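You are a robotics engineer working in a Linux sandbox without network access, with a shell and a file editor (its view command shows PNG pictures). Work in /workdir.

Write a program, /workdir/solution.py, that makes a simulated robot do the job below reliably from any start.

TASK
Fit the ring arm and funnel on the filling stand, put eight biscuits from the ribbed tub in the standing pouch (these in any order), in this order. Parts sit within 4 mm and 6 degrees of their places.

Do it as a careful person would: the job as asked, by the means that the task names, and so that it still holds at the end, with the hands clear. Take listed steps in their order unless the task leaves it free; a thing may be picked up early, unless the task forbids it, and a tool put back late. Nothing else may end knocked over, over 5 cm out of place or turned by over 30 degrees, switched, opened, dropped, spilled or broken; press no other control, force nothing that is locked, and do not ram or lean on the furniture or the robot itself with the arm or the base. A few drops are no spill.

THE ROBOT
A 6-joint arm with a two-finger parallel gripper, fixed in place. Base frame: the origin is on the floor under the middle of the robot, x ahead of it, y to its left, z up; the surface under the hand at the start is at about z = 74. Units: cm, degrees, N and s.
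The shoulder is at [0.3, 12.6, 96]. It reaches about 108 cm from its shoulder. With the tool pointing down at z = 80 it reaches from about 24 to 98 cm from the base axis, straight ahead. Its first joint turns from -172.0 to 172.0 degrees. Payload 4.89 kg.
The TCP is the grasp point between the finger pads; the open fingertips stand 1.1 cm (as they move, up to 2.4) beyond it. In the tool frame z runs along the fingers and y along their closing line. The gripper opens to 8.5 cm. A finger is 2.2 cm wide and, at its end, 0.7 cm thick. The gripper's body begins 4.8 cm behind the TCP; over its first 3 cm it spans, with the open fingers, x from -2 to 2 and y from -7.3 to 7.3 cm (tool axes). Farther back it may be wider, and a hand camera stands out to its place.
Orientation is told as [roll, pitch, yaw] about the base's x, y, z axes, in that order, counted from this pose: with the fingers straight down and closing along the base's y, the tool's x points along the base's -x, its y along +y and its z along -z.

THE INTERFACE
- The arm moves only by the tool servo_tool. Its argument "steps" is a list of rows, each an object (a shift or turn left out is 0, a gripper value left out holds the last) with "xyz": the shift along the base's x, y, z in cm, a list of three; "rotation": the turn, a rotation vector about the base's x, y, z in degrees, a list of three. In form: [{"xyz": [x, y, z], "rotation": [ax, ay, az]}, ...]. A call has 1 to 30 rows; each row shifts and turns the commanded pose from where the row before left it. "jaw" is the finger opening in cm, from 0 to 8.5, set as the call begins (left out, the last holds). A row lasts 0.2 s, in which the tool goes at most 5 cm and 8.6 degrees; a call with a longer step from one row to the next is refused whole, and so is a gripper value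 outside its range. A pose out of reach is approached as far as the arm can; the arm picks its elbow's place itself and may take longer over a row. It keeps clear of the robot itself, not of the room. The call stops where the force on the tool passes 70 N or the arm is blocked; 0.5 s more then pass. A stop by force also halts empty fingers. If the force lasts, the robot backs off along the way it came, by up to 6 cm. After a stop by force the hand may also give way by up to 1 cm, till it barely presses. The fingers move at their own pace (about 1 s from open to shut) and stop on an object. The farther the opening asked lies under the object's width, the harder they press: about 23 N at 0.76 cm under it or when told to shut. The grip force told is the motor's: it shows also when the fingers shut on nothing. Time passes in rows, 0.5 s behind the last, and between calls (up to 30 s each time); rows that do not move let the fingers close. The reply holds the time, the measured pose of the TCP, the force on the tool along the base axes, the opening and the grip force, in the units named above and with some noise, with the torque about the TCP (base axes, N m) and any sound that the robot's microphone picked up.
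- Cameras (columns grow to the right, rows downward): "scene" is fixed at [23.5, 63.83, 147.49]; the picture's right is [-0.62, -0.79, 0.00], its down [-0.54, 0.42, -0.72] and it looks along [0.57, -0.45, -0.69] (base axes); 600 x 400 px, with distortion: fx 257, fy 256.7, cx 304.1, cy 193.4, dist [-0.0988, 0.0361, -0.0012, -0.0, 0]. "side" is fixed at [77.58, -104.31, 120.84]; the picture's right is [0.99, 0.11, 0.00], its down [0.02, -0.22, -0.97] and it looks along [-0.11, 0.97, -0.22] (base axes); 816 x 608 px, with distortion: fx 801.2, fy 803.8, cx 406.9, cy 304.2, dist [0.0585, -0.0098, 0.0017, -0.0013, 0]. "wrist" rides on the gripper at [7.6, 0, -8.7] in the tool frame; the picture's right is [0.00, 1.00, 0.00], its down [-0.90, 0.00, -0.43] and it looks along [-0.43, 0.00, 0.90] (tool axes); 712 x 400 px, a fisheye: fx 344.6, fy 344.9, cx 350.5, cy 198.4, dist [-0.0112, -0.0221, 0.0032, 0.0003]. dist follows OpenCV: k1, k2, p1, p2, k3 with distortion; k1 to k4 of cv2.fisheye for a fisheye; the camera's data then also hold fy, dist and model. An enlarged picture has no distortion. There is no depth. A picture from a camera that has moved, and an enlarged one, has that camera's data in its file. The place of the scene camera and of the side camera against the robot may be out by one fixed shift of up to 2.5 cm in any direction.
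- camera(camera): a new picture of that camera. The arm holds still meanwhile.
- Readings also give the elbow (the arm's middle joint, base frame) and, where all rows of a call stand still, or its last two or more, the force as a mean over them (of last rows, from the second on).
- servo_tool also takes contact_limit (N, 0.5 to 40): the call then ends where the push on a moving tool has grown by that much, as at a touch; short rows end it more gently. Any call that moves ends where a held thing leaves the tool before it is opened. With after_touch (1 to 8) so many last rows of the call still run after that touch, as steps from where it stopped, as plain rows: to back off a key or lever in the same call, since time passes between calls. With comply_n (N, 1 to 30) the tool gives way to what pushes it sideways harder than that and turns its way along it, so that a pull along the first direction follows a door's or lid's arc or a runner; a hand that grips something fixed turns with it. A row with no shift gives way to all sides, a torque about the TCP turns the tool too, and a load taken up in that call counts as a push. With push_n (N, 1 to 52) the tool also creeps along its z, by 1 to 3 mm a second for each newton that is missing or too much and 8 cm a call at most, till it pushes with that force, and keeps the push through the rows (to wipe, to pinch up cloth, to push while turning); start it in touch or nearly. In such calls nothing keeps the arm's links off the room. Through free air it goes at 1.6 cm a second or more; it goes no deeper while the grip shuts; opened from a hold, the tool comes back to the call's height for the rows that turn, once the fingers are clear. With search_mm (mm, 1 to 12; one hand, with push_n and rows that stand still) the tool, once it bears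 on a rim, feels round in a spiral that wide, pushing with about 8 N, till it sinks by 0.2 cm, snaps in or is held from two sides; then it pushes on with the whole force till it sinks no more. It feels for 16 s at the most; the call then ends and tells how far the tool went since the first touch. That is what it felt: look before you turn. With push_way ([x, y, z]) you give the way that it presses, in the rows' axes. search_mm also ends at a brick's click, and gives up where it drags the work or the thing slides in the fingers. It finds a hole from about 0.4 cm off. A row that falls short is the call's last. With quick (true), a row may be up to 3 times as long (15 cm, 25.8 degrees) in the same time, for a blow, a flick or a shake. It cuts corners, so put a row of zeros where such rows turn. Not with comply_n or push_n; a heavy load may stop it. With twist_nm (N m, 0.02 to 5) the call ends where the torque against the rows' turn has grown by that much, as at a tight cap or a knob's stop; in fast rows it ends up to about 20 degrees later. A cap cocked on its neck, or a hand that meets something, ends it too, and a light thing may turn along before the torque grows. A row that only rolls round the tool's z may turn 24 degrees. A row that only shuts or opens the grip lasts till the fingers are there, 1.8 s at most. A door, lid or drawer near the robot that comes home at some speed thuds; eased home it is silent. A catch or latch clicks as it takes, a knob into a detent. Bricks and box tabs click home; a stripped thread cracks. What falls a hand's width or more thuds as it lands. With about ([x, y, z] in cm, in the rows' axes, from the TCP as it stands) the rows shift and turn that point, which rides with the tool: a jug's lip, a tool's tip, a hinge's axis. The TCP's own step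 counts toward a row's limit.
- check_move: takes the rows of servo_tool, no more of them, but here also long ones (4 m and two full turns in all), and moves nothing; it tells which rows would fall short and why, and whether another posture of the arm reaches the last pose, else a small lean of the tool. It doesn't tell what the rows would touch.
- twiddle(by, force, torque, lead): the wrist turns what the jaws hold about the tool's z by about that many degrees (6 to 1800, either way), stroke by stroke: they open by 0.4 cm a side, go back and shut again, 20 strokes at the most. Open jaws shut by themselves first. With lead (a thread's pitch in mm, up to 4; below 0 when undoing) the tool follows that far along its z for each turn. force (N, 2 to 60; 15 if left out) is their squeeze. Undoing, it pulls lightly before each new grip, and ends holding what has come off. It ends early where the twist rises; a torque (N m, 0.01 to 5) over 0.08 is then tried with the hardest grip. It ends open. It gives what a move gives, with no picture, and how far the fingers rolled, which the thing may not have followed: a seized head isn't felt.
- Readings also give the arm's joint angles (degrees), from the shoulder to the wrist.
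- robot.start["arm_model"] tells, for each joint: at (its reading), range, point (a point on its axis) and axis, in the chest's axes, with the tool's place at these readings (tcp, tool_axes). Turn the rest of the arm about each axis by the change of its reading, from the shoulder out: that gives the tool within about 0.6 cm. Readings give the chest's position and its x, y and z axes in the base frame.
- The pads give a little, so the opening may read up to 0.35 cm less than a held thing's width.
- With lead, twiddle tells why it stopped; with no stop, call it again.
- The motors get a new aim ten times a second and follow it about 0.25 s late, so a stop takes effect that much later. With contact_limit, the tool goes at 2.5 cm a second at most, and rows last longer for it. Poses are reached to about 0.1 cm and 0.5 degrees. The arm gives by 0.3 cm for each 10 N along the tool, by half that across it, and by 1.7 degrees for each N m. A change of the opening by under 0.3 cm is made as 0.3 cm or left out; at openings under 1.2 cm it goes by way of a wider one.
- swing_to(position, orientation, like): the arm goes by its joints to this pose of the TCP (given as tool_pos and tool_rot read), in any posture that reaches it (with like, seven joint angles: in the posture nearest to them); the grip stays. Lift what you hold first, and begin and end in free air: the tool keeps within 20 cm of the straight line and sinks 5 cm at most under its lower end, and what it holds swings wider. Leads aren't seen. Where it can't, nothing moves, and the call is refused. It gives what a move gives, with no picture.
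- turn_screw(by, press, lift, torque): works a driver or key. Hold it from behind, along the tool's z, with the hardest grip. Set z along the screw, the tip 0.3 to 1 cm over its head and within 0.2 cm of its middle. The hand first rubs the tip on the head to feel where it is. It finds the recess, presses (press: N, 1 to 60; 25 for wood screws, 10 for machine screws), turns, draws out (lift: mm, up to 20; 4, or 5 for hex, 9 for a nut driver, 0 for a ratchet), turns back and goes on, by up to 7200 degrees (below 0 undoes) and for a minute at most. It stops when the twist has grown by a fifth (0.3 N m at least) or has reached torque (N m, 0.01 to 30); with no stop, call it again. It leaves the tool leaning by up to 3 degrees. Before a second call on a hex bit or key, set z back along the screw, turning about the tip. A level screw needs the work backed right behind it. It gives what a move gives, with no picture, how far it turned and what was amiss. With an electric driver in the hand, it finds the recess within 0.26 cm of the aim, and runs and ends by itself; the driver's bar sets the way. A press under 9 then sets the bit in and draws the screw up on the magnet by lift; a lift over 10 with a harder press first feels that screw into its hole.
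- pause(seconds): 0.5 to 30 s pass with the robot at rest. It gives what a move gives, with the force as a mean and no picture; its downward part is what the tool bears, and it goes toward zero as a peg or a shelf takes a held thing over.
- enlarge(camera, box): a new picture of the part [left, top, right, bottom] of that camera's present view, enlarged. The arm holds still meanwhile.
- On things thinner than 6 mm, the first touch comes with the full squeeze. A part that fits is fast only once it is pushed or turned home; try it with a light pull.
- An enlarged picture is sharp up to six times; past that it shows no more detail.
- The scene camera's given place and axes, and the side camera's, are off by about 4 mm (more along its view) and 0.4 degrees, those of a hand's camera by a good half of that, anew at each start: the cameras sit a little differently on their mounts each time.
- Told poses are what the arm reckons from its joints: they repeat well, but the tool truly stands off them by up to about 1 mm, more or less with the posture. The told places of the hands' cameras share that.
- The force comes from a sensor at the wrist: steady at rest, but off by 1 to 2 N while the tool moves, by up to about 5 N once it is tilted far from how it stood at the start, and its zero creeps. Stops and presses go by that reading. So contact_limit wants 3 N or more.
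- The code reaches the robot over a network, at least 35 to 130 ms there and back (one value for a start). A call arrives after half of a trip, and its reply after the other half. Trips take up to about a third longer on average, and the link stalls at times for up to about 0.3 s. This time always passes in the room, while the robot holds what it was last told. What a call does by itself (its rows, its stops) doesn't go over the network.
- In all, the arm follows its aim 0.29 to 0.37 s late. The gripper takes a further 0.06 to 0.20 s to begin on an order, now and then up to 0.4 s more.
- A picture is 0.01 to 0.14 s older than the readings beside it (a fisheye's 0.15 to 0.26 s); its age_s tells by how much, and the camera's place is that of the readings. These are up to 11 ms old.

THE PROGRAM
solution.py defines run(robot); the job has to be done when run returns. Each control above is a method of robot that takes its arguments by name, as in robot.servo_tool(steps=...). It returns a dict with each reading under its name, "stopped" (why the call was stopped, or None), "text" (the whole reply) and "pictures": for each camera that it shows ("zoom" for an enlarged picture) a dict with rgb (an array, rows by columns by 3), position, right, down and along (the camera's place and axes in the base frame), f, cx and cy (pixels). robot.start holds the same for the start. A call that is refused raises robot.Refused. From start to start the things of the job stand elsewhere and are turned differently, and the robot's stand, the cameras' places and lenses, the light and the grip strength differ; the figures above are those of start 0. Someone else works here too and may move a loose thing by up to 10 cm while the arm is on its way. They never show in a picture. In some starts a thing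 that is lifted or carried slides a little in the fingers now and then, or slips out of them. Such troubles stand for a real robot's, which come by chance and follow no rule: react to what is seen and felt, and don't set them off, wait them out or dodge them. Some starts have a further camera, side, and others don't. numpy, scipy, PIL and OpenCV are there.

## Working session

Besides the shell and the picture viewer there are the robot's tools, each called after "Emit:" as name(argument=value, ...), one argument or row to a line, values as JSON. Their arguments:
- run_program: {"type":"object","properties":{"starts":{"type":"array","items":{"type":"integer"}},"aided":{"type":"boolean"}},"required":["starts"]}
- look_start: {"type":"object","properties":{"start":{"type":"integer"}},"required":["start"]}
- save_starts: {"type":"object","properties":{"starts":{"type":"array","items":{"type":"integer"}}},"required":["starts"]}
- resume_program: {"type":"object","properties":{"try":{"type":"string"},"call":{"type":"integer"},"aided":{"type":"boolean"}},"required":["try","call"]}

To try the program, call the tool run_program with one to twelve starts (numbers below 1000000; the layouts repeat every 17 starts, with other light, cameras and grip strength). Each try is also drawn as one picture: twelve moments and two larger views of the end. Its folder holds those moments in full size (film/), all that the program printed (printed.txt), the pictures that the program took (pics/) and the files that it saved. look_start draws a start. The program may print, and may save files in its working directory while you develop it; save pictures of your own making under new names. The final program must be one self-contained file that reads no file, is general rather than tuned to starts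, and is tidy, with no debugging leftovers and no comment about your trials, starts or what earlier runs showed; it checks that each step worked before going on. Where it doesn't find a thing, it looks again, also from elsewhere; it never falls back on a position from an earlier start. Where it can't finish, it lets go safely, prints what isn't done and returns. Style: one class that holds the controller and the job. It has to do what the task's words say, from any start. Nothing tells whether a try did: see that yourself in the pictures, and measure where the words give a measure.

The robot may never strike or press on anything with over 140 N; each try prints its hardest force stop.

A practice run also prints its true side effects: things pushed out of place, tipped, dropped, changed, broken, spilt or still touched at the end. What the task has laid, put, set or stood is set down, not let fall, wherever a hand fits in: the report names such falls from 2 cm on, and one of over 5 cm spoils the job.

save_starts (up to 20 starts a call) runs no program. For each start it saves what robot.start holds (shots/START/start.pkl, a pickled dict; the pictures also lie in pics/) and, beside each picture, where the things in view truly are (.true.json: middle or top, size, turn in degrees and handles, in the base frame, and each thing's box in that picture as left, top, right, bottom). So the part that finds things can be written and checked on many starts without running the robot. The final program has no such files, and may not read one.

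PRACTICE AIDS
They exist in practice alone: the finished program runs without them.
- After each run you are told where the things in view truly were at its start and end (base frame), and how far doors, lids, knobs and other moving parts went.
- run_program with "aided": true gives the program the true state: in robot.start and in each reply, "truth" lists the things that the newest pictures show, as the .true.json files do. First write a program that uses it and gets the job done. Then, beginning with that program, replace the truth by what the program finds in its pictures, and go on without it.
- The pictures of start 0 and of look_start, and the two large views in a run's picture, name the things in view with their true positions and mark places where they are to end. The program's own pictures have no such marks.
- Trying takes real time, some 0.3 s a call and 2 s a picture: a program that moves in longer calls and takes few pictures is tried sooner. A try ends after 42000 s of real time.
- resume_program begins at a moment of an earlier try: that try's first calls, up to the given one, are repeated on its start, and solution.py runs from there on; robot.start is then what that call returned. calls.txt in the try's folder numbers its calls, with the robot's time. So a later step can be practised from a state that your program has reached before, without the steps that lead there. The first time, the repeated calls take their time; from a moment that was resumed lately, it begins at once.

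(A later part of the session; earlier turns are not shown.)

```bash
cd /workdir; cat src/d_job.py
```

```text
    def snap(self, target=None, radius=None):
        """A picture from the hand's camera, enlarged around the target where that helps."""
        self.reading = self.robot.pause(seconds=0.5)
        if target is not None:
            lens = self.robot.start["pictures"]["wrist"]
            roll, pitch, yaw = self.robot.start["tool_rot"]
            position, rotation = self.tool
            change = rotation * turn(yaw, pitch, roll).inv()
            view = dict(lens, position=position + rotation.apply(CAMERA),
                        **{axis: change.apply(lens[axis]) for axis in ("right", "down", "along")})
            half = lens["f"] * np.arctan(radius / np.linalg.norm(target - view["position"]))
            size = np.array(np.shape(lens["rgb"])[1::-1])
            if half < size.min() / 2:
                middle = np.clip(self.project(view, target), half, size - half)
                part = [int(value) for value in (*(middle - half), *(middle + half))]
                return self.robot.enlarge(camera="wrist", box=part)["pictures"]["zoom"]
        return self.robot.camera(camera="wrist")["pictures"]["wrist"]

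    def look_down(self, target, radius, yaw, sight=14.0, height=CLEAR):
        """A picture of the target, seen at the given angle from the vertical."""
        back = np.tan(np.radians(sight)) * (height + CAMERA[2] - target[2]) + CAMERA[0]
        self.travel(level(target - back * heading(yaw), height), turn(yaw), jaw=8.5)
        return self.snap(target, radius)

    def seek(self, model, height, turns, confirm, **options):
        """Scan the table from one lookout after another till `confirm` accepts a find."""
        for lookout in LOOKOUTS:
            if lookout not in self.surveys:
                self.travel(np.array(lookout, float), turn(0), jaw=8.5)
                self.surveys[lookout] = self.snap()
            middle = np.array([lookout[0] + 15, lookout[1], TABLE + height, 0, 0, 0])
            find = confirm(*self.scan(self.surveys[lookout], model, middle, 40, turns, **options))
            if find is not None:
                return find
        return None

    def search(self, name, *how, **options):
        find = self.seek(*how, **options)
        self.require(find is not None, f"the {name} is not to be seen")
        return find

    # ------------------------------------------------------------------ the stand

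    def at(self, ahead, left, height=0.0):
        """A point told from the pouch's place on the stand: towards the post, to the left, up."""
        return place(self.stand, [ahead - ARM_LENGTH, left, height])

    def facing(self, yaw=0.0):
        return nearest(self.stand[5], 0) + yaw

    def home(self):
        """The pose of the pouch under the funnel."""
        return np.r_[self.at(0, 0, PLATE_TOP), 0, 0, self.facing()]

    def find_stand(self):
        """Locate the stand, and calibrate the hand's camera on it from two opposite sides."""
        def confirm(pose, score):
            if score < 0.6:
                return None
            inset = PLATE[:, :3].mean(axis=0)
            middle = place(pose, inset)
            above = self.look_down(middle, 22, 0, sight=16, height=CLEAR + 12)
            sides = [np.r_[middle - turn(yaw).apply(inset), 0, 0, yaw]
                     for yaw in pose[5] + np.arange(0, 360, 90)]
            sides = [self.fit([above], PLATE, side, [2, 2, 0, 0, 0, 10], 1.2)[0] for side in sides]
            black = COLLAR[:, :3] - 0.3 * COLLAR[:, 3:6]
            darkness = [np.nan_to_num(self.sample(above, DARK, self.project(
                above, place(side, black)[None])), nan=-9).mean() for side in sides]
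            pose = sides[int(np.argmax(darkness))]
            collar = place(pose, COLLAR_TOP * UP)
            pictures = [self.look_down(collar, 11, bearing(collar - self.hub) + yaw, sight=1)
                        for yaw in (90, -90)]
            state, agree = self.fit(pictures, STAND, pose, [2, 2, 0, 0, 0, 10], 0.8, True)
            return state if agree > 0.65 else None

        state = self.search("filling stand", PLATE, 0, range(0, 90, 4), confirm)
        self.stand, self.bias = state[:6], state[6:]
        self.pouch = self.home()

    def close_in(self, model, pose, slack, grip, heights, jaw, pictures=()):
        """Come down on a thing in stages, measuring it anew at each."""
        pictures = list(pictures)
        for height in heights:
            position, rotation = grip(pose)
            stage = position + height * rotation.apply(UP), rotation
            if height == heights[0]:
                self.travel(*stage, jaw=jaw)
            else:
                self.move(stage)
            pictures.append(self.snap(place(pose, model[:, :3].mean(axis=0)), 11))
            self.require(self.fit(pictures[-1:], model, pose, slack, 0.5)[1] > 0.4,
                         "the part is no longer where it was seen")
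            pose = self.fit(pictures, model, pose, slack, 0.5)[0]
        self.straddle(*grip(pose))

    def straddle(self, position, rotation):
        """Lower the open fingers round a thing."""
        if self.move((position, rotation), step=1, touch=8):
            self.require(self.tool[0][2] < position[2] + 0.5, "the fingers met something")
            self.shift(0.25 * UP)

    # ------------------------------------------------------------------ the ring arm

    def find_ring_arm(self):
        def confirm(pose, score):
            if score < 0.5:
                return None
            picture = self.look_down(place(pose, RING_ARM_MIDDLE), 15, 0)
            pose = self.scan(picture, RING_ARM, pose, 12, range(0, 360, 4), 0.3)[0]
            leans = [(0, 0), (0.6, -6), (-0.7, 0), (-0.7, 6), (-0.7, 12), (1.2, -12)]
            pose = max((self.scan(picture, RING_ARM, pose + [0, 0, rise, 0, pitch, 0], 1.5,
                                  range(-8, 9, 2), 0.2) for rise, pitch in leans),
                       key=lambda find: find[1])[0]
            pose, agree = self.fit([picture], RING_ARM, pose, [2, 2, 1, 8, 8, 10], 0.5)
            return (pose, [picture]) if agree > 0.55 else None

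        return self.search("ring arm", RING_ARM, 4, range(0, 360, 4), confirm, cell=0.3)

    def socket_grip(self, pose):
        """The hand along the socket, its camera over the ring."""
        return self.within_twist(place(pose, 0.7 * UP), attitude(pose))

    def socket_over_post(self, height):
        """The tool pose that holds the socket's top over the post, as it sits in the hand."""
        position, rotation = self.tool
        guess = np.r_[position - 0.7 * UP, rotation.as_euler("xyz", degrees=True)]
        held, agree = self.fit([self.snap()], RING_ARM, guess, [0.3, 0.3, 0.5, 1, 5, 1], 0.5)
        print("DBG held", held - guess, agree)
        self.require(agree > 0.3, "the ring arm sits askew in the hand")
        change = turn(self.facing()) * attitude(held).inv()
        return place(self.stand, height * UP) + change.apply(position - held[:3]), change * rotation

    def ring_arm_on_stand(self):
        """The ring arm's pose, if it is on the post, and whether that is its place."""
        seat = np.r_[place(self.stand, (COLLAR_TOP + SOCKET_HEIGHT) * UP), 0, 0, self.facing()]
        middle = place(seat, RING_ARM_MIDDLE)
        pictures = [self.look_down(middle, 9.5, self.facing(yaw), 16) for yaw in (0, -90)]
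        pose, agree = self.fit(pictures, RING_ARM, seat, [1, 1, 1, 4, 4, 4], 0.5)
        print("DBG seated", pose - seat, agree)
        if agree < 0.4:
            return None, False
        return pose, (np.linalg.norm(place(pose, RING_ARM_MIDDLE) - middle) < 0.38
                      and np.abs(pose - seat)[3:].max() < 5)

    def fit_ring_arm(self):
        pose, seated = self.ring_arm_on_stand() if "ring arm" in self.fitted else (None, False)
        if seated:
            return
        pose, pictures = self.find_ring_arm() if pose is None else (pose, [])
        self.close_in(RING_ARM, pose, [1, 1, 1, 8, 8, 8], self.socket_grip, (16, 5), 4.5, pictures)
        self.grasp(2.1, 2.8)
        self.shift(5 * UP, step=1.5)
        hover = POST_TOP + SOCKET_HEIGHT + 1.2
        self.travel(place(self.stand, (hover + 2.5) * UP), turn(self.facing()), step=3.5)
        self.move(self.socket_over_post(hover), step=1)
        seat = self.tool[0][2] - hover + COLLAR_TOP + SOCKET_HEIGHT
        self.shift((seat - 0.6 - self.tool[0][2]) * UP, step=0.4, touch=8)
        print("DBG down", self.tool[0][2] - seat)
        if self.tool[0][2] < seat + 4.5:
            self.shift((seat - 0.9 - self.tool[0][2]) * UP, step=0.3, touch=20)
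            print("DBG down", self.tool[0][2] - seat)
        if self.tool[0][2] > seat + 1.2:
            self.reading = self.robot.servo_tool(steps=[{"xyz": [0, 0, 0]}] * 5, push_n=12,
                                                 search_mm=6)
            self.shift((seat - 0.6 - self.tool[0][2]) * UP, step=0.4, touch=15)
            self.require(self.tool[0][2] < seat + 1.2, "the socket does not go on the post")
        self.release(4.5)
        self.fitted.add("ring arm")
        self.require(self.ring_arm_on_stand()[1], "the ring arm is not in its place")

    # ------------------------------------------------------------------ the funnel

    def rim_grip(self, pose):
        return pose[:3] - 6.3 * heading(self.facing()) + 0.8 * UP, turn(self.facing(-90))

    def upright_funnel(self):
        """The pose of the funnel's rim, if it stands on the table."""
        def confirm(pose, score):
            if score < 0.65:
                return None
            picture = self.look_down(pose[:3], 14, self.facing(-90))
            pose = self.scan(picture, FUNNEL, pose, 12, cell=0.3)[0]
            pose, agree = self.fit([picture], FUNNEL, pose, [2, 2, 0, 0, 0, 0])
            return pose if agree > 0.5 else None

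        return self.seek(FUNNEL, FUNNEL_HEIGHT, (0,), confirm)

    def reach_toppled_funnel(self):
        """Straddle the rim where it runs upward; gives the tool pose that seats it from there."""
        def confirm(pose, score):
            print("DBG blot", pose, score)
            if score < 0.7:
                return None
            picture = self.look_down(pose[:3], 16, 0, sight=1)
            pose[4] = TOPPLED_TILT
            pose = self.scan(picture, FUNNEL_MOUTH, pose, 10, range(0, 360, 4), 0.3)[0]
            pose, agree = self.fit([picture], FUNNEL_MOUTH, pose, [2, 2, 0.3, 0, 2, 10])
            print("DBG mouth", pose, agree)
            return pose if agree > 0.6 else None

        def grip(pose):
            rotation = attitude(pose) * turn(0, -TOPPLED_TILT)
            tips = place(pose, [1.4, 6.35 * side, -0.7])
            return self.within_twist(tips + rotation.apply(2.4 * UP), rotation)

        def room(y):
            over = place(pose, [0, 6.35 * y, 0]) + 11 * UP
            return min(gap(over, self.stand) - 12, self.spare_reach(over, turn(0)))

        pose = self.search("funnel", FUNNEL_BLOT, TOPPLED_HEIGHT, (0,), confirm, cell=2)
        side = max((1, -1), key=room)
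        print("DBG room", room(1), room(-1))
        position, rotation = grip(pose)
        self.travel(position + 10 * UP, rotation, jaw=3.5)
        self.straddle(position, rotation)
        return grip(np.r_[self.at(0, 0, FUNNEL_SEAT), 0, 0, self.facing(45 * side - 45)])

    def funnel_on_stand(self):
        """The funnel's pose, if it is in the ring, and whether that is its place."""
        seat = np.r_[self.at(0, 0, FUNNEL_SEAT), 0, 0, 0]
        pictures = [self.look_down(seat[:3], 9, self.facing(yaw), 20, CLEAR + 3)
                    for yaw in (-90, 0)]
        pose, agree = self.fit(pictures, FUNNEL, seat, [1, 1, 1, 5, 5, 0])
        print("DBG funnel", pose - seat, agree)
        if agree < 0.3:
            return None, False
        return pose, np.linalg.norm((pose - seat)[:3]) < 0.38 and np.hypot(*pose[3:5]) < 5

    def fit_funnel(self):
        pose, seated = self.funnel_on_stand() if "funnel" in self.fitted else (None, False)
        if seated:
            return
        pose = self.upright_funnel() if pose is None else pose
        if pose is None:
            position, rotation = self.reach_toppled_funnel()
        else:
            self.close_in(FUNNEL, pose, [1, 1, 0.3, 0, 0, 0], self.rim_grip, (5,), 3)
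            position, rotation = self.rim_grip(self.at(0, 0, FUNNEL_SEAT))
        self.grasp(0.12, 0.9)
        self.shift(4 * UP, step=1)
        over = position[2] + (12 if pose is None else 9.5)
        self.travel(level(position, over), rotation, clear=over, step=3)
        self.move((position + 4 * UP, rotation), step=3)
        self.move((position - 1.5 * UP, rotation), step=0.4, touch=5)
        print("DBG down", self.tool[0] - position)
        self.release(2.5)
        self.fitted.add("funnel")
        self.shift(3 * UP, step=2)
        self.require(self.funnel_on_stand()[1], "the funnel is not in its place")

    # ------------------------------------------------------------------ the pouch

    def find_standing_pouch(self):
        """Measure the standing pouch from two sides: by its label, or from behind by its film."""
        pictures, pose = [], self.pouch * [1, 1, 1, 0, 0, 1]
        if abs(nearest(pose[5] - self.facing(), 0)) < 45:
            model, enough, pitch, rise, asides = POUCH_FRONT, 0.62, -25, 19, (35, -15, 10, 50, -35)
        else:
            model, enough, pitch, rise, asides = POUCH_BACK, 0.55, 50, 25, (185, 205, 170, 195, 220)
        for aside in asides:
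            target = place(pose, [-3.45, 0, 6.2])
            rotation = turn(pose[5] + nearest(aside, 0, 180), pitch)
            position = target - 23 * heading(pose[5] + aside) + rise * UP - rotation.apply(CAMERA)
            if gap(position, self.home()) < 12.5 or self.spare_reach(position, rotation) < 2:
                continue
            self.travel(position, rotation, jaw=8.5)
            picture = self.snap(target, 15)
            found, score = self.scan(picture, model, pose, 14, range(-40, 41, 8), 0.3)
            print("DBG score", score)
            if score < enough:
                continue
            pictures = pictures[-1:] * (gap(found, pose) < 2) + [picture]
            slack = [2, 2, 1, 3, 3, 10] if len(pictures) == 2 else [2, 2, 0, 0, 0, 10]
            pose, agree = self.fit(pictures, model, found, slack, 0.6)
            print("DBG label", pose - self.pouch, score, agree)
            if len(pictures) == 2 and agree > 0.5:
                self.pouch = pose
                return pose
        raise RuntimeError("the standing pouch is not to be seen")

    def lift_pouch(self):
        """Take the standing pouch by the lip of its label wall; only the pads go in."""
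        pose = self.find_standing_pouch()
        lip, rotation = place(pose, [-3.9, 0, POUCH_LENGTH + 0.7]), turn(pose[5] - 90)
        self.travel(lip + 4 * UP, rotation, jaw=3.5)
        self.move((lip, rotation), step=1.5)
        self.grasp(0.07, 0.5)
        self.move((level(lip, TABLE + 20.5), rotation), step=1)
< truncated lines 290-387 >
...rasp(0.07, 0.5)
        shares = [(tilt, min(1, (90 - tilt) / 50)) for tilt in range(85, 24, -5)]
        self.move(*[self.lip_grip(foot + share * (bed - foot), yaw + share * (bed_yaw - yaw), tilt)
                    for tilt, share in shares], step=2, swing=6)

    def tip_pouch(self):
        self.raise_mouth()
        foot, yaw = self.bed()
        self.move(*[self.lip_grip(foot, yaw, tilt) for tilt in range(30, 91, 5)], step=2, swing=6)
        self.leave_pouch_lying()

    def stand_pouch_up(self):
        """The full pouch hangs aslant from its lip, and rights itself as it is set down."""
        lies = self.pouch_lies() if self.failures else self.last_seen_lying()
        if lies:
            self.raise_mouth()
            foot, yaw = self.bed()
            out, rotation = heading(yaw), turn(yaw - 90)
            self.pouch = np.r_[foot + 2.1 * out, 0, 0, yaw]
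            way = (2, 19.5), (3, 19.2), (3, 17), (2, 16.4), (-0.6, 16.2)
            self.move(*[(foot + ahead * out + height * UP, rotation) for ahead, height in way],
                      step=0.7, swing=4)
            self.release(3)
            self.shift(4 * UP, step=2)
        self.find_standing_pouch()

    def pouch_at_home(self):
        return (gap(self.pouch, self.home()) < 2.5
                and abs(nearest(self.pouch[5] - self.facing(), 0)) < 22)

    def return_pouch(self):
        """Carry the pouch by a side seam, which leaves its mouth free to pass under the funnel."""
        self.stand_pouch_up()
        if self.pouch_at_home():
            return
        height = 10                     # of the pinch: well over the biscuits
        side, rotation = heading(self.pouch[5] + 90), turn(self.pouch[5] - 90, -40)
        seam = level(place(self.pouch, [0, 6.9, height]), TABLE + height)
        self.travel(seam + 7 * side + 6 * UP, rotation, jaw=8.5)
        self.move((seam, rotation), step=2)
        self.grasp(0.07, 0.6)
        away = gap(self.pouch, self.home())
        way = [(seam + np.interp(away, [9, 13], [0, 2.5]) * UP, rotation)]
        rotation = turn(self.facing(-83), -44)
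        way += [(self.at(*point) + height * UP, rotation)
                for point in ((5, 27, 3), (1, 21.5, 2), (-0.5, 19, 1.4), (-0.5, 17.5, 0.7))
                if point[1] < away + 10]
        way.append((self.at(-0.5, 7.7, height + 0.7 * (away > 9)), rotation))
        self.move(*way, step=0.5, swing=2.5)
        self.release(8.5)
        self.move((self.at(0, 16.5, 14), rotation), step=1.5)
        self.pouch = self.home()
        self.find_standing_pouch()
        self.require(self.pouch_at_home(), "the pouch is not under the funnel")

    # ------------------------------------------------------------------ the biscuits

    def find_tub(self):
        """The tub's pose, taken the way round that keeps the hand's camera off the funnel."""
        pose = self.search("tub", TUB, 0, self.facing(-90) + np.arange(-90, 90, 4),
                           lambda pose, score: pose if score > 0.65 else None)
        room = min(gap(place(pose, [x - 9.5, y, 0]), self.home()) for x, y in SLOTS)
        print("DBG room", room)
        return pose if room > 5.5 else pose + [0, 0, 0, 0, 0, 180]

    def route(self):
        """Low tool poses round the front of the stand, from the pouch to the tub."""
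        way = (8, 22, 16, 45), (-10, 13, 13, 0), (-14.5, 0, 12, 0), (-12, -13, 12.5, -15)
        return [(self.at(*point), turn(self.facing(yaw))) for *point, yaw in way]

    def biscuit_along_slot(self, picture, slot):
        """How far the biscuit stands from its slot's middle; its far end shows against a wall."""
        along, across = np.arange(9, 35) / 10, np.linspace(-0.7, 0.5, 13)
        strip = self.patch(picture, GREY, self.tub, slot[0] + along, slot[1] + across, 2.3)
        grey = np.sort(strip, axis=0)[-3]
        return along[2 + np.nan_to_num(grey[:-4] - grey[4:]).argmax()] - 2.4

    def take_biscuit(self):
        """Pull a biscuit from the next slot of the tub that holds one."""
        route = self.route()
        for _ in SLOTS:
            slot = self.slots[0]
            self.follow(*route, (place(self.tub, [*slot, 12.5]), turn(self.tub[5])))
            route = ()
            self.set_jaw(0)             # a part stroke repeats only after a full one
            self.set_jaw(2.8)
            picture = self.snap()
            pose = self.scan(picture, TUB, self.tub, 2, range(-6, 7, 2), 0.3)[0]
            pose, agree = self.fit([picture], TUB, pose, [2, 2, 0, 0, 0, 10])
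            self.require(agree > 0.4, "the tub is no longer where it was seen")
            self.tub = pose
            along = self.biscuit_along_slot(picture, slot)
            print("DBG tub", self.tub, agree, slot, along)
            grip, rotation = place(pose, [slot[0] + along, slot[1], 5.0]), turn(pose[5])
            self.move((grip + 3 * UP, rotation), step=2.5)
            self.slots.append(self.slots.pop(0))
            if not self.move((grip, rotation), step=1, touch=6):
                self.set_jaw(next(jaw for most, jaw in PINCHES if self.strength < most))
                print("DBG grasp", self.reading["grip_width"], self.reading["finger_force"])
                if self.holding() and 0.3 < self.reading["grip_width"] < 1.1:
                    self.trail = [self.tool]
                    self.shift(6.8 * UP, step=2)
                    return
                self.set_jaw(2.8)
            self.shift(5 * UP, step=2)
        raise RuntimeError("the tub is empty")

    def in_the_open(self, points, ruled_out):
        """Which points lie near the biscuits' route, but clear of stand, tub and pouch."""
        def within(pose, x0, x1, y0, y1):
            x, y, _ = turn(-pose[5]).apply(points - pose[:3]).T
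            return (x0 < x) & (x < x1) & (y0 < y) & (y < y1)

        home = self.home()
        pouch = (-2, POUCH_LENGTH, -7, 7) if self.last_seen_lying() else (-7, 7, -8.5, 8.5)
        taken = [within(home, -7, 13, -8, 8), within(self.tub, -8.5, 8.5, -10, 10),
                 within(self.pouch, *pouch),
                 *[within(pose, -2.5, 2.5, -2.5, 2.5) for pose in ruled_out]]
        near = within(home, -22, 12, -36, 40) | within(home, 12, 36, 12, 42)
        return near & ~np.any(taken, axis=0)

    def find_stray(self):
        """Where and how to take a biscuit that has got away, if its striped face is seen."""
        ruled_out, self.surveys = [], {}

        def confirm(pose, score):
            print("DBG stray?", pose, score)
            if score < 0.5:
                return None
            ruled_out.append(pose)
            picture = self.look_down(pose[:3], 6, 0, sight=5)
            pose, score = self.scan(picture, BISCUIT, pose, 3,
                                    allowed=lambda points: self.in_the_open(points, []))
            steps = np.linspace(-1.2, 1.2, 25)
            face = self.patch(picture, LIGHT, pose, steps, steps)
            print("DBG stray", pose, score, np.median(np.hypot(*np.gradient(face))))
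            if score > 0.4 and np.median(np.hypot(*np.gradient(face))) > 0.15:
                spot = self.fit([picture], BISCUIT, pose, [1, 1, 0, 0, 0, 0])[0][:3]
                return spot, self.stray_yaw(picture, spot)
            return None

        for _ in range(2):
            stray = self.seek(BISCUIT, 0.6, (0,), confirm,
                              allowed=lambda points: self.in_the_open(points, ruled_out))
            if stray is not None:
                return stray
        return None

    def stray_yaw(self, picture, spot):
        """The way to lean the hand so that it has room and both fingers find level ground."""
        def ground(yaw, near, far):
            return self.patch(picture, LIGHT, np.r_[level(spot, TABLE), 0, 0, yaw],
                              np.linspace(near, far, 8), np.linspace(-1.3, 1.3, 8))

        def fault(yaw):
            body = spot + 11 * heading(yaw)
            room = min(self.spare_reach(spot + 7 * UP, turn(yaw, 40)) - 2,
                       gap(body, self.home()) - 14, gap(body, self.at(24, -4)) - 22,
                       gap(spot + 4 * heading(yaw), place(self.pouch, [8, 0, 0])) - 11)
            uneven = np.nanmean([np.abs(ground(yaw + side, 2.6, 4.8) - around) > 0.25
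                                 for side in (90, -90)])
            return max(0, -room) + 4 * uneven + abs(yaw - straight) / 900

        around = np.nanmedian([ground(yaw, 2.6, 3) for yaw in range(0, 360, 45)])
        straight = self.untwisted(spot, turn(0))
        return min(straight + np.arange(-150, 151, 10), key=fault)

    def touch_down(self, spot, yaw, **options):
        """Bring the leaning hand down to just over the table, at a flat biscuit's place."""
        self.travel(spot + 0.5 * heading(yaw) + 5.4 * UP, turn(yaw, 40), **options)
        self.require(self.shift(-5.5 * UP, step=0.4, touch=5), "the table is not to be felt")
        print("DBG table", self.tool[0][2] - TABLE)
        self.shift(0.25 * UP)

    def take_stray(self, spot, yaw):
        """Take a flat biscuit edge to edge, closing by steps till it is held."""
        print("DBG take", spot, yaw)
        self.touch_down(spot, yaw, jaw=6.6)
        for opening in np.arange(4.7, 3.2, -0.35):
            self.set_jaw(float(opening))
            print("DBG edge", opening, self.reading["grip_width"], self.reading["finger_force"])
            if self.reading["finger_force"] > 9:
                break
        self.require(self.holding(), "the fingers missed the biscuit")
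        self.trail = [self.tool]
        self.travel(level(self.tool[0], CLEAR), self.tool[1])

    def at_mouth(self, out, height, pitch, roll):
        """A tool pose told from the lower lip of the lying pouch."""
        yaw = self.pouch[5]
        position = self.foot() + (POUCH_LENGTH + out) * heading(yaw) + height * UP
        return position, turn(yaw, pitch) * turn(-roll)

    def load_in_mouth(self, picture):
        """The area that biscuits darken just inside the lying pouch's mouth."""
        grid = np.arange(9.5, 15.5, 0.1), np.arange(-5, 5, 0.1), -1.2
        shade = sum(self.patch(picture, channel, self.pouch, *grid) for channel in (GREY, DARK))
        return 0.01 * np.sum(shade > np.nanmedian(shade) + 0.25)

    def insert(self, *way):
        """The biscuit goes in flat, clear of both lips, and is let go on the lower wall."""
        load = self.load_in_mouth(self.find_lying_pouch(*self.route()[::-1]))
        near, through, inside, out = (self.at_mouth(*pose) for pose in way)
        self.move(near, step=3)
        self.move(through, inside, step=1.2)
        self.release(self.reading["grip_width"] + 1.2)
        self.unseen = True
        self.move(out, step=1.2)
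        gain = self.load_in_mouth(self.find_lying_pouch()) - load
        print("DBG gain", load, gain)
        self.require(gain > 0.8, "the biscuit does not show in the pouch")
        self.unseen = False

    def add_stray(self, stray):
        self.take_stray(*stray)
        self.insert((7, 6, 66, 0), (1.5, 3.7, 66, 0), (-1.5, 3.2, 70, 0), (6, 3.8, 70, 0))

    def add_biscuit(self):
        unseen, self.unseen = self.unseen, False
        if self.failures:
            self.tub = self.find_tub()
            stray = self.find_stray()
            if stray is not None:
                self.add_stray(stray)
                return
            if unseen:                  # it is deep in the pouch, or gather_strays will find it
                return
        self.take_biscuit()
        self.insert((7.5, 6.6, 63, 90), (2, 3.4, 63, 90), (-1, 3.2, 72, 30), (6, 3.4, 72, 30))

    def gather_strays(self):
        """With the pouch upright, look for biscuits that have stayed behind, and put them in."""
        foot, yaw = self.bed()
        for _ in range(BISCUITS):
            self.stand_pouch_up()
            stray = self.find_stray()
            if stray is None:
                return
            self.take_stray(*stray)
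            self.touch_down(foot + (POUCH_LENGTH + 5) * heading(yaw) + 0.6 * UP, yaw)
            self.release(6.6)
            self.lay_pouch()
            stray = self.find_stray()
            self.require(stray is not None, "the biscuit is no longer where it was laid")
            self.add_stray(stray)
        raise RuntimeError("biscuits still lie on the table")

    # ------------------------------------------------------------------ the job

    def works(self, name, action):
        try:
            action()
        except (RuntimeError, ValueError, self.robot.Refused) as trouble:
            print(f"Trouble ({name}): {trouble}")
            print("DBG trouble", trouble, self.reading["clock"], self.tool[0], self.reading["grip_width"], self.reading["finger_force"], self.reading.get("heard"))
            return False
        return True

    def attempt(self, name, step):
        """Try a step till it works, letting go after each failure; tells whether it did."""
        for self.failures in range(TRIES):
            print("DBG step", name, self.reading["clock"])
            print("DBG state", {k: np.round(getattr(self, k), 3).tolist() for k in ("stand", "bias", "tub", "pouch", "slots", "opening", "strength") if getattr(self, k) is not None})
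            if self.works(name, step):
                return True
            if not any(self.works("let go", self.withdraw) for _ in range(3)):
                break
        return False

    def work_through(self, steps):
        """Take the steps in their order; gives those that are left undone."""
        while steps and self.attempt(*steps[0]):
            steps = steps[1:]
        return steps

    def run(self):
        np.set_printoptions(precision=2, suppress=True, linewidth=170)
        opening = [("find the stand", self.find_stand),
                   ("set the pouch aside", self.set_pouch_aside),
                   ("fit the ring arm", self.fit_ring_arm),
                   ("fit the funnel", self.fit_funnel),
                   ("lay the pouch down", self.lay_pouch)]
        filling = [("put biscuit 1 in", self.add_biscuit)]
        for number in range(2, BISCUITS + 1):
            filling += [(f"make room for biscuit {number}", self.tip_pouch),
                        (f"put biscuit {number} in", self.add_biscuit)]
        filling.append(("see that no biscuit has stayed behind", self.gather_strays))
        closing = [("put the pouch back", self.return_pouch),
                   ("see that the funnel still sits", self.fit_funnel)]
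        undone = self.work_through(opening + filling + closing)
        if undone and undone[0] in filling and self.aloft():
            undone = undone[:-len(closing)] + self.work_through(closing)
        if self.aloft():
            self.works("leave", lambda: self.travel(np.array(LOOKOUTS[0], float), turn(0)))
        print("Not done: " + "; ".join(name for name, _ in undone) if undone else "Done.")


def run(robot):
    PouchFiller(robot).run()
```

```bash
cd /workdir; sed -n 286,392p src/d_job.py; cat src/a_head.py src/a_models.py
```

```text
        self.travel(lip + 4 * UP, rotation, jaw=3.5)
        self.move((lip, rotation), step=1.5)
        self.grasp(0.07, 0.5)
        self.move((level(lip, TABLE + 20.5), rotation), step=1)

    def set_pouch_aside(self):
        """No hand fits between funnel and pouch, so the pouch is filled beside the stand."""
        self.tub = self.find_tub()
        ring = self.search("ring arm", RING_ARM, 4, range(0, 360, 4),
                           lambda pose, score: pose if score > 0.55 else None, cell=0.3)
        others = [(self.tub, 11), (ring, 9), (place(ring, [-ARM_LENGTH, 0, 0]), 7)]
        spot = max((self.at(-13, left) for left in range(-4, 2)),
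                   key=lambda point: min(gap(point, other) - size for other, size in others))
        self.lift_pouch()
        lip, rotation = spot - 3.4 * heading(self.facing()), turn(self.facing(-90))
        self.move((lip + 20 * UP, rotation), step=1.5, swing=5)
        self.move((lip + (POUCH_LENGTH + 0.7) * UP, rotation), step=0.7)
        self.release(3)
        self.pouch = np.r_[spot, 0, 0, self.facing()]
        self.shift(4 * UP, step=2)

    def bed(self):
        """Where the pouch's bottom edge lies for filling, and the way its mouth points."""
        foot, yaw = self.at(12.7, 15), self.facing(69)
        while (yaw < self.facing(90)
               and self.spare_reach(foot + 23 * heading(yaw) + 3.7 * UP, turn(yaw, 72)) < 3.5):
            yaw += 1
        return foot, yaw

    @staticmethod
    def lip_grip(foot, yaw, tilt):
        """The tool pose that holds the upper lip of a pouch tilted about its bottom edge."""
        thickness = np.interp(tilt, [70, 90], [7.1, 5.6])
        rotation = turn(yaw, np.interp(tilt, [0, 50, 90], [0, 50, 70])) * turn(-90)
        lip = foot + turn(yaw, tilt).apply([-thickness, 0, POUCH_LENGTH - 0.9])
        return lip + rotation.apply(1.6 * UP), rotation

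    def foot(self):
        """Where the bottom edge of the lying pouch touches the table."""
        return level(place(self.pouch, [-0.6, 0, 0]), TABLE)

    def viewpoint(self):
        return self.foot() + 23 * heading(self.pouch[5]) + 16 * UP, turn(self.pouch[5], 42)

    def find_lying_pouch(self, *route):
        """Measure the lying pouch from over its mouth; gives the picture."""
        for rise in (0, 8):
            position, rotation = self.viewpoint()
            self.follow(*route, (position + rise * UP, rotation), step=4)
            route = ()
            picture = self.snap(place(self.pouch, [10, 0, 0]), 12 + rise)
            guess = self.pouch * [1, 1, 1, 0, 0, 1]
            pose, score = self.scan(picture, LYING_POUCH, guess, 13, range(-40, 41, 4), 0.3)
            if score > 0.5:
                self.pouch = self.fit([picture], LYING_POUCH, pose, [2, 2, 0, 5, 0, 10])[0]
                print("DBG lying", turn(-self.bed()[1]).apply(self.pouch[:3] - self.bed()[0]), self.pouch[3:], score)
                return picture
        raise RuntimeError("the lying pouch is not to be seen")

    def last_seen_lying(self):
        return self.pouch[2] > TABLE + 2

    def pouch_lies(self):
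        """Look for the pouch on its bed."""
        before, (foot, yaw) = self.pouch, self.bed()
        self.pouch = np.r_[foot + LYING_AXIS * UP, 0, 0, yaw]
        try:
            self.find_lying_pouch()
        except RuntimeError:
            self.pouch = before
        return self.pouch is not before

    def leave_pouch_lying(self):
        self.release(2.5)
        self.shift(4 * heading(self.bed()[1]), step=2)
        self.require(self.pouch_lies(), "the pouch does not lie on its bed")

    def lay_pouch(self):
        if self.failures and self.pouch_lies():
            return
        foot, yaw = self.bed()
        self.lift_pouch()
        rotation = turn(self.facing(-90))
        arc = [self.lip_grip(foot + 6.2 * max(0, 1 - tilt / 50) * heading(yaw), yaw, tilt)
               for tilt in range(0, 91, 5)]
        detour = [(self.at(-15, 17, 21), rotation), (self.at(3, 18, 21), rotation)]
        self.move(*detour * (gap(self.pouch, foot) > 12), (arc[0][0] + 3.3 * UP, arc[0][1]),
                  step=2, swing=5)
        self.move(*arc, step=1.5, swing=6)
        self.leave_pouch_lying()

    def raise_mouth(self):
        """Lift the lying pouch by its upper lip, so that the biscuits slide to its bottom."""
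        if self.aloft():
            self.find_lying_pouch()
        foot, yaw = self.foot(), self.pouch[5]
        bed, bed_yaw = self.bed()
        lip, rotation = self.lip_grip(foot, yaw, 90)
        out = heading(yaw)
        self.move((lip + 5 * out + 3 * UP, rotation), (lip + 3 * out, rotation), (lip, rotation),
                  step=2, jaw=3.5)
        self.grasp(0.07, 0.5)
        shares = [(tilt, min(1, (90 - tilt) / 50)) for tilt in range(85, 24, -5)]
        self.move(*[self.lip_grip(foot + share * (bed - foot), yaw + share * (bed_yaw - yaw), tilt)
                    for tilt, share in shares], step=2, swing=6)

    def tip_pouch(self):
"""Assemble the filling stand and put eight biscuits into its pouch.

A biscuit let go over the funnel would fall the whole length of the pouch.  So the pouch is
laid down beside the stand, the biscuits are set into it, and it is stood back under the funnel.

Lengths are in cm and angles in degrees, in the robot's base frame.  A pose of a thing is
[x, y, z, roll, pitch, yaw]; a pose of the tool is a pair (position, rotation).
"""
import cv2
import numpy as np
from scipy.optimize import least_squares
from scipy.spatial.transform import Rotation

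UP = np.array([0.0, 0.0, 1.0])
TABLE = 74.0
CAMERA = np.array([-7.6, 0.0, 8.7])         # from the TCP, with the tool down at yaw 0
LIGHT, DARK, GREY, TINT, RED = range(5)     # channels of a prepared picture


def heading(yaw):
    return np.array([np.cos(np.radians(yaw)), np.sin(np.radians(yaw)), 0.0])


def bearing(vector):
    return np.degrees(np.arctan2(vector[1], vector[0]))


def turn(yaw, pitch=0.0, roll=0.0):
    return Rotation.from_euler("xyz", [roll, pitch, yaw], degrees=True)


def nearest(angle, target, period=360.0):
    """The angle equal to the given one, modulo the period, that lies nearest to the target."""
    return target + (angle - target + period / 2) % period - period / 2


def level(point, z):
    return np.array([point[0], point[1], z], float)


def gap(p, q):
    return float(np.hypot(p[0] - q[0], p[1] - q[1]))


def attitude(pose):
    return turn(pose[5], pose[4], pose[3])


def place(pose, points):
    return attitude(pose).apply(points) + pose[:3]


def edge(points, channel, facing=UP, depth=0.0):
    """Model edge through the points.  Seen against `facing`, the channel is higher on its left.

    Each row holds a point, the direction to its right, the direction along the edge, the
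    channel, and the depth of the wall under the edge, whose foot is the outline when it shows.
    """
    points = np.asarray(points, float)
    along = np.gradient(points, axis=0)
    along /= np.linalg.norm(along, axis=1, keepdims=True)
    across = np.cross(along, facing)
    across /= np.linalg.norm(across, axis=1, keepdims=True)
    return np.c_[points, across, along, np.tile([channel, depth], (len(points), 1))]


def box(x0, x1, half, z, channel, depth=0.0, count=10, margin=0.12):
    corners = np.array([[x0, -half, z], [x1, -half, z], [x1, half, z], [x0, half, z]], float)
    share = np.linspace(margin, 1 - margin, count)[:, None]
    return np.vstack([edge(a + (b - a) * share, channel, depth=depth)
                      for a, b in zip(corners, np.roll(corners, -1, axis=0))])


def circle(x, radius, z, channel, count=40, span=172):
    return edge([[x, 0, z] + radius * heading(a) for a in np.linspace(-span, span, count)], channel)


def label():
    """The pouch's round label and the band across it; x runs to the mouth, z out of the label."""
    def on_wall(x, arc):
        return np.c_[6.2 + x + 0 * arc, 6.1 * np.sin(arc / 6.1), 6.1 * np.cos(arc / 6.1) - 2.65]

    around, band = np.radians(np.linspace(-170, 170, 30)), np.linspace(-2.2, 2.2, 10)
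    return np.vstack([edge(on_wall(2.75 * np.cos(around), 2.75 * np.sin(around)), TINT),
                      edge(on_wall(-0.5, -band), GREY), edge(on_wall(0.6, band), GREY)])


def film():
    """The seams and the lower lip of the lying pouch."""
    x, y = np.linspace(1, 15, 14), np.linspace(-5.8, 5.8, 14)
    seam = np.c_[x, -np.interp(x, [1, 8], [6.4, 6.6]), np.interp(x, [1, 15], [0.7, 0.05])]
    return np.vstack([edge(seam, GREY), edge(seam[::-1] * [1, -1, 1], GREY),
                      edge(np.c_[15.7 + 0 * y, y, 2.4 * ((y / 6.5) ** 2 - 1)], GREY)])


def outline():
    """The seams and the bottom edge of the standing pouch, from the side that has no label."""
    z, y = np.linspace(2, 11, 12), np.linspace(-5.8, 5.8, 20)
    seam = np.c_[0 * z, 6.1 + 0 * z, z]
    return np.vstack([edge(seam, GREY, heading(0)), edge(seam[::-1] * [1, -1, 1], GREY, heading(0)),
                      edge(np.c_[3.35 * np.cos(y / 4.1), y, 0 * y], GREY)])


def stood_up(model):
    return np.c_[turn(0, -90).apply(model[:, :9].reshape(-1, 3)).reshape(-1, 9), model[:, 9:]]


# The stand's origin is under its post; x runs from the pouch's place to the post.
PLATE_TOP, COLLAR_TOP, POST_TOP, ARM_LENGTH = 0.8, 19.6, 24.9, 9.18
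PLATE = box(-15.1, 3.3, 9.46, PLATE_TOP, GREY, depth=0.4, count=14, margin=0.08)
COLLAR = box(-1.38, 1.38, 1.38, COLLAR_TOP, DARK, count=8)
STAND = np.vstack([PLATE, COLLAR])

# The ring arm's origin is the top of its red socket; x runs from the ring to the socket.
SOCKET_HEIGHT, RING_ARM_MIDDLE = 3.2, [-6.6, 0, -1.6]
RING_ARM = np.vstack([box(-1.23, 1.23, 1.23, 0, RED, depth=SOCKET_HEIGHT, count=6),
                      box(-0.83, 0.83, 0.83, 0, DARK, count=6),
                      circle(-ARM_LENGTH, 5.22, -1.57, GREY, 30),
                      circle(-ARM_LENGTH, 4.73, -1.57, TINT, 30)])

FUNNEL_HEIGHT, FUNNEL_SEAT = 8.6, 25.5      # of its rim: on the table, and in the ring
FUNNEL = circle(0, 6.62, 0, GREY, 60)

# Toppled, the funnel is a grey blot from afar, and its mouth a dark crescent from above.
TOPPLED_HEIGHT, TOPPLED_TILT = 6.15, 63
FUNNEL_BLOT = circle(0, 5, 0, GREY)
FUNNEL_MOUTH = np.vstack([circle(0, 6.35, 0, DARK, 30, 115), circle(0, 6.45, 0, GREY, 12, 80),
                          circle(0, 6.1, -2, LIGHT, 16, 62)])

TUB = np.vstack([box(-7.6, 7.6, 9.3, 1.9, GREY, count=12, margin=0.2),
                 box(-6.0, 6.0, 7.45, 1.2, DARK, count=6)])
SLOTS = [(x, y) for x in (-3.2, 3.2) for y in (6.1, 2.03, -2.03, -6.1)]

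BISCUIT = np.vstack([circle(0, 2.2, 0, GREY, 24), circle(0, 2.2, 0, DARK, 12)])

POUCH_LENGTH, LYING_AXIS = 15.5, 2.4
POUCH_FRONT = stood_up(label())
POUCH_BACK = outline()
LYING_POUCH = np.vstack([label(), film()])

CLEAR = TABLE + 30                          # the hand passes over everything at this height
LOOKOUTS = [(53, 10, 119), (42, 28, 119), (55, -12, 119), (58, 36, 119), (38, 4, 119)]
BISCUITS = 8
PINCHES = (26, 0), (31, 0.28), (999, 0.47)  # jaws up to this strength (N) close so far on a biscuit
TRIES = 5
```

```bash
cd /workdir; cat src/b_motion.py; cat h_ret.py; ls runs | tail -30; cat runs/090_start114/printed.txt; sed -n 355,430p runs/090_start114/calls.txt | cut -c1-220
```

```text
class PouchFiller:
    """Controller and job.  A step that goes wrong raises RuntimeError and is tried again."""

    def __init__(self, robot):
        self.robot = robot
        self.reading = robot.start
        self.opening = 8.5
        self.strength = 0.0             # the hardest squeeze that the jaws have shown
        self.bias = np.zeros(6)         # error of the hand camera's mount: shift and turn
        self.trail = []                 # tool poses since the thing in the hand was taken
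        self.surveys = {}               # pictures from the lookouts
        self.stand = self.tub = self.pouch = None
        self.slots = list(SLOTS)        # of the tub, in the order in which they are tried
        self.fitted = set()             # parts that have been let go on the stand
        self.unseen = False             # a biscuit was let go in the pouch but has not shown there
        self.failures = 0               # of the step in hand
        arm = robot.start["arm_model"]
        self.hub = np.add(arm["point"][0], robot.start["chest position"])
        self.offset = np.dot(np.subtract(arm["tcp"], arm["point"][0]), arm["axis"][1])

    # ------------------------------------------------------------------ motion

    @property
    def tool(self):
        roll, pitch, yaw = self.reading["tool_rot"]
        return np.array(self.reading["tool_pos"], float), turn(yaw, pitch, roll)

    def move(self, *poses, step=4.5, swing=8.0, jaw=None, touch=None):
        """Go through tool poses.  With touch (N), stop at a contact and tell if there was one."""
        rows = []
        position, rotation = self.tool
        for target, aim in poses:
            shift, twist = target - position, (aim * rotation.inv()).as_rotvec(degrees=True)
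            count = int(max(np.linalg.norm(shift) / step, np.linalg.norm(twist) / swing)) + 1
            row = {"xyz": (shift / count).tolist(), "rotation": (twist / count).tolist()}
            rows += [row] * count
            position, rotation = target, aim
        options = {"contact_limit": touch} if touch else {}
        if jaw is not None and jaw != self.opening:
            options["jaw"] = self.opening = jaw
        stopped = None
        while rows and not stopped:
            self.reading = self.robot.servo_tool(steps=rows[:30], **options)
            self.require("out of reach" not in self.reading["text"], "a pose is out of reach")
            rows, stopped = rows[30:], self.reading["stopped"]
            options.pop("jaw", None)
        if self.trail:
            passed = np.argmin([np.linalg.norm(target - self.tool[0]) for target, _ in poses])
            self.trail += [*poses[:passed], self.tool]
        if stopped and touch and "left the tool" not in stopped:
            return True
        self.require(not stopped, stopped)
        self.require(np.linalg.norm(self.tool[0] - position) < 1.2, "the arm fell short")
        return False

    def shift(self, by, **options):
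        position, rotation = self.tool
        return self.move((position + by, rotation), **options)

    def untwisted(self, position, rotation):
        """The yaw at which the wrist is in the middle of its range at this tool pose."""
        out = position + rotation.apply(24.2 * UP) - self.hub
        return bearing(out) - np.degrees(np.arcsin(min(1, self.offset / np.hypot(*out[:2]))))

    def wound_yaw(self, position, rotation):
        """The yaw of a tool pose, counted the way round that the wrist can turn."""
        return nearest(bearing(rotation.apply([0, 1, 0])) - 90, self.untwisted(position, rotation))

    def within_twist(self, position, rotation):
        """The tool pose, as far as the wrist turns."""
        twist = self.wound_yaw(position, rotation) - self.untwisted(position, rotation)
        return position, rotation * turn(np.clip(twist, -172, 172) - twist)

    def spare_reach(self, position, rotation):
        """How far the arm is from its full stretch at this tool pose."""
        up, side = rotation.apply(UP), heading(self.untwisted(position, rotation) + 90)
        link = np.cross(side, up)
        wrist = position + 24.2 * up - self.offset * side - 10 * link / np.linalg.norm(link)
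        return 81.7 - np.linalg.norm(wrist - self.hub)

    def travel(self, position, rotation, clear=CLEAR, **options):
        """Go to a tool pose over the top of everything, turning the way the wrist allows."""
        tops, yaws = [], []
        for point, aim in (self.tool, (position, rotation)):
            top = level(point, max(point[2], clear))
            excess = max(0, 2 - self.spare_reach(top, aim))
            tops.append(top - 1.2 * excess * heading(bearing(top - self.hub)))
            yaws.append(self.wound_yaw(point, aim))
        halfway = [(np.mean(tops, axis=0), turn(np.mean(yaws)))] * bool(np.ptp(yaws) > 120)
        self.move((tops[0], self.tool[1]), *halfway, (tops[1], rotation),
                  *[(position, rotation)] * bool(position[2] < clear), **options)

    def aloft(self):
        return self.tool[0][2] > CLEAR - 1

    def follow(self, *poses, **options):
        """Follow a low route; from up high, come down on its end instead."""
        if self.aloft():
            self.travel(*poses[-1], **options)
        else:
            self.move(*poses, **options)

    def set_jaw(self, opening):
        self.opening = opening
        self.reading = self.robot.servo_tool(steps=[{"xyz": [0, 0, 0]}], jaw=opening)
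        self.strength = max(self.strength, self.reading["finger_force"])

    def holding(self):
        return self.reading["finger_force"] > 2 and self.reading["grip_width"] > 0.07

    def grasp(self, least, most):
        self.set_jaw(0)
        width = self.reading["grip_width"]
        print("DBG grasp", width, self.reading["finger_force"])
        self.require(least < width < most, f"the fingers closed to {width:.2f} cm")
        self.trail = [self.tool]

    def release(self, opening):
        self.require(self.holding(), "the hand is empty")
        self.trail = []
        self.set_jaw(opening)

    def withdraw(self):
        """Put a held thing back the way it came, open the hand and take it clear."""
        trail, self.trail, self.surveys = self.trail, [], {}
        if trail and self.holding():
            self.move(*trail[::-1], step=2, touch=10)
        if self.reading["finger_force"] > 2:
            self.opening = min(8.5, self.reading["grip_width"] + 2.3)
        self.set_jaw(self.opening)
        position, rotation = self.tool
        back = rotation.apply(UP)
        if back[2] < 0.85 and position[2] < TABLE + 14:
            room = np.clip(self.spare_reach(position, rotation) - 2, 0, 9)
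            self.shift(room * heading(bearing(back)) + UP, step=2, touch=10)
        self.travel(level(self.tool[0], CLEAR), rotation)

    @staticmethod
    def require(condition, trouble):
        if not condition:
            raise RuntimeError(trouble)

def run(robot):
    p=resumed(robot); mv=p.move; gr=p.grasp
    def tr(): return [(t['centre'],t.get('size'),t.get('yaw'),t.get('tilt')) for t in robot.camera(camera='scene')['truth'] if 'pouch' in t['name']]
    def shot(): zoom(p,p.tool[0]-3*UP,11,'scene'); robot.camera(camera='wrist')
    def grasp(a,b):
        print('pouch',p.pouch,tr()); shot(); gr(a,b); print('grasp',p.reading['grip_width'],p.reading['finger_force']); shot()
    p.grasp=grasp
    sv=robot.servo_tool
    class R:
        def __getattr__(s,k): return getattr(robot,k)
        def servo_tool(s,steps,**k):
            if not p.trail or len(steps)<8: return sv(steps=steps,**k)
            for i in range(0,len(steps),6):
                r=p.reading=sv(steps=steps[i:i+6],**k); print(i,r['tool_pos'],r['contact_force'],r['grip_width'],r['finger_force'],r['stopped']); shot()
                if r['stopped']: break
            return r
    p.robot=R()
    p.works('x',p.return_pouch); print(tr())
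086_start101
086_start102
086_start103
086_start46
086_start51
086_start61
086_start83
086_start85
086_start88
086_start93
086_start99
087_start93
088_start93
089_start93
090_start104
090_start105
090_start106
090_start107
090_start108
090_start109
090_start110
090_start111
090_start112
090_start113
090_start114
090_start115
091_start114
092_start114
093_start114
094_start114
Trouble (put the pouch back): stopped in row 21: the held thing left the tool; the commanded pose is now the measured one
Trouble (put the pouch back): stopped in row 5: the held thing left the tool; the commanded pose is now the measured one
Trouble (put the pouch back): the fingers closed to 0.00 cm
Trouble (put the pouch back): stopped in row 13: the held thing left the tool; the commanded pose is now the measured one
Trouble (put the pouch back): stopped in row 19: the held thing left the tool; the commanded pose is now the measured one
Not done: put the pouch back; see that the funnel still sits
355 686.7 s pause
356 686.8 s camera
357 690.5 s servo_tool
358 691.6 s pause
359 691.6 s enlarge
360 697.2 s servo_tool
361 698.3 s pause
362 698.3 s enlarge
363 700.9 s servo_tool
364 702.0 s pause
365 702.0 s enlarge
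366 707.6 s servo_tool
367 709.3 s servo_tool
368 711.5 s servo_tool
369 716.4 s servo_tool
370 717.9 s servo_tool
371 722.2 s servo_tool
372 724.0 s servo_tool
373 729.7 s servo_tool
374 730.8 s pause
375 730.8 s enlarge
376 732.0 s servo_tool
377 733.1 s pause
378 733.1 s enlarge
379 735.4 s servo_tool
380 736.4 s pause
381 736.5 s enlarge
382 738.6 s servo_tool
383 739.7 s pause
384 739.8 s enlarge
385 745.4 s servo_tool
386 747.1 s servo_tool
387 749.6 s servo_tool
388 751.7 s servo_tool
389 753.4 s servo_tool
390 754.7 s servo_tool
391 759.0 s servo_tool
392 761.0 s servo_tool
393 765.9 s servo_tool
394 766.9 s pause
395 767.0 s enlarge
396 768.2 s servo_tool
397 769.3 s pause
398 769.3 s enlarge
399 771.5 s servo_tool
400 772.6 s pause
401 772.6 s enlarge
402 775.4 s servo_tool
403 776.5 s pause
404 776.5 s enlarge
405 779.3 s servo_tool
406 780.4 s pause
407 780.4 s enlarge
408 783.2 s servo_tool
409 784.3 s pause
410 784.3 s enlarge
411 787.1 s servo_tool
412 788.2 s pause
413 788.2 s enlarge
414 794.4 s servo_tool
415 796.2 s servo_tool
416 798.3 s servo_tool
417 799.6 s servo_tool
418 803.9 s servo_tool
419 805.9 s servo_tool
420 810.4 s servo_tool
421 811.4 s pause
422 811.5 s enlarge
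423 812.9 s servo_tool
424 814.0 s pause
425 814.0 s enlarge
426 816.5 s servo_tool
427 817.5 s pause
428 817.5 s enlarge
429 819.7 s servo_tool
430 820.8 s pause
```

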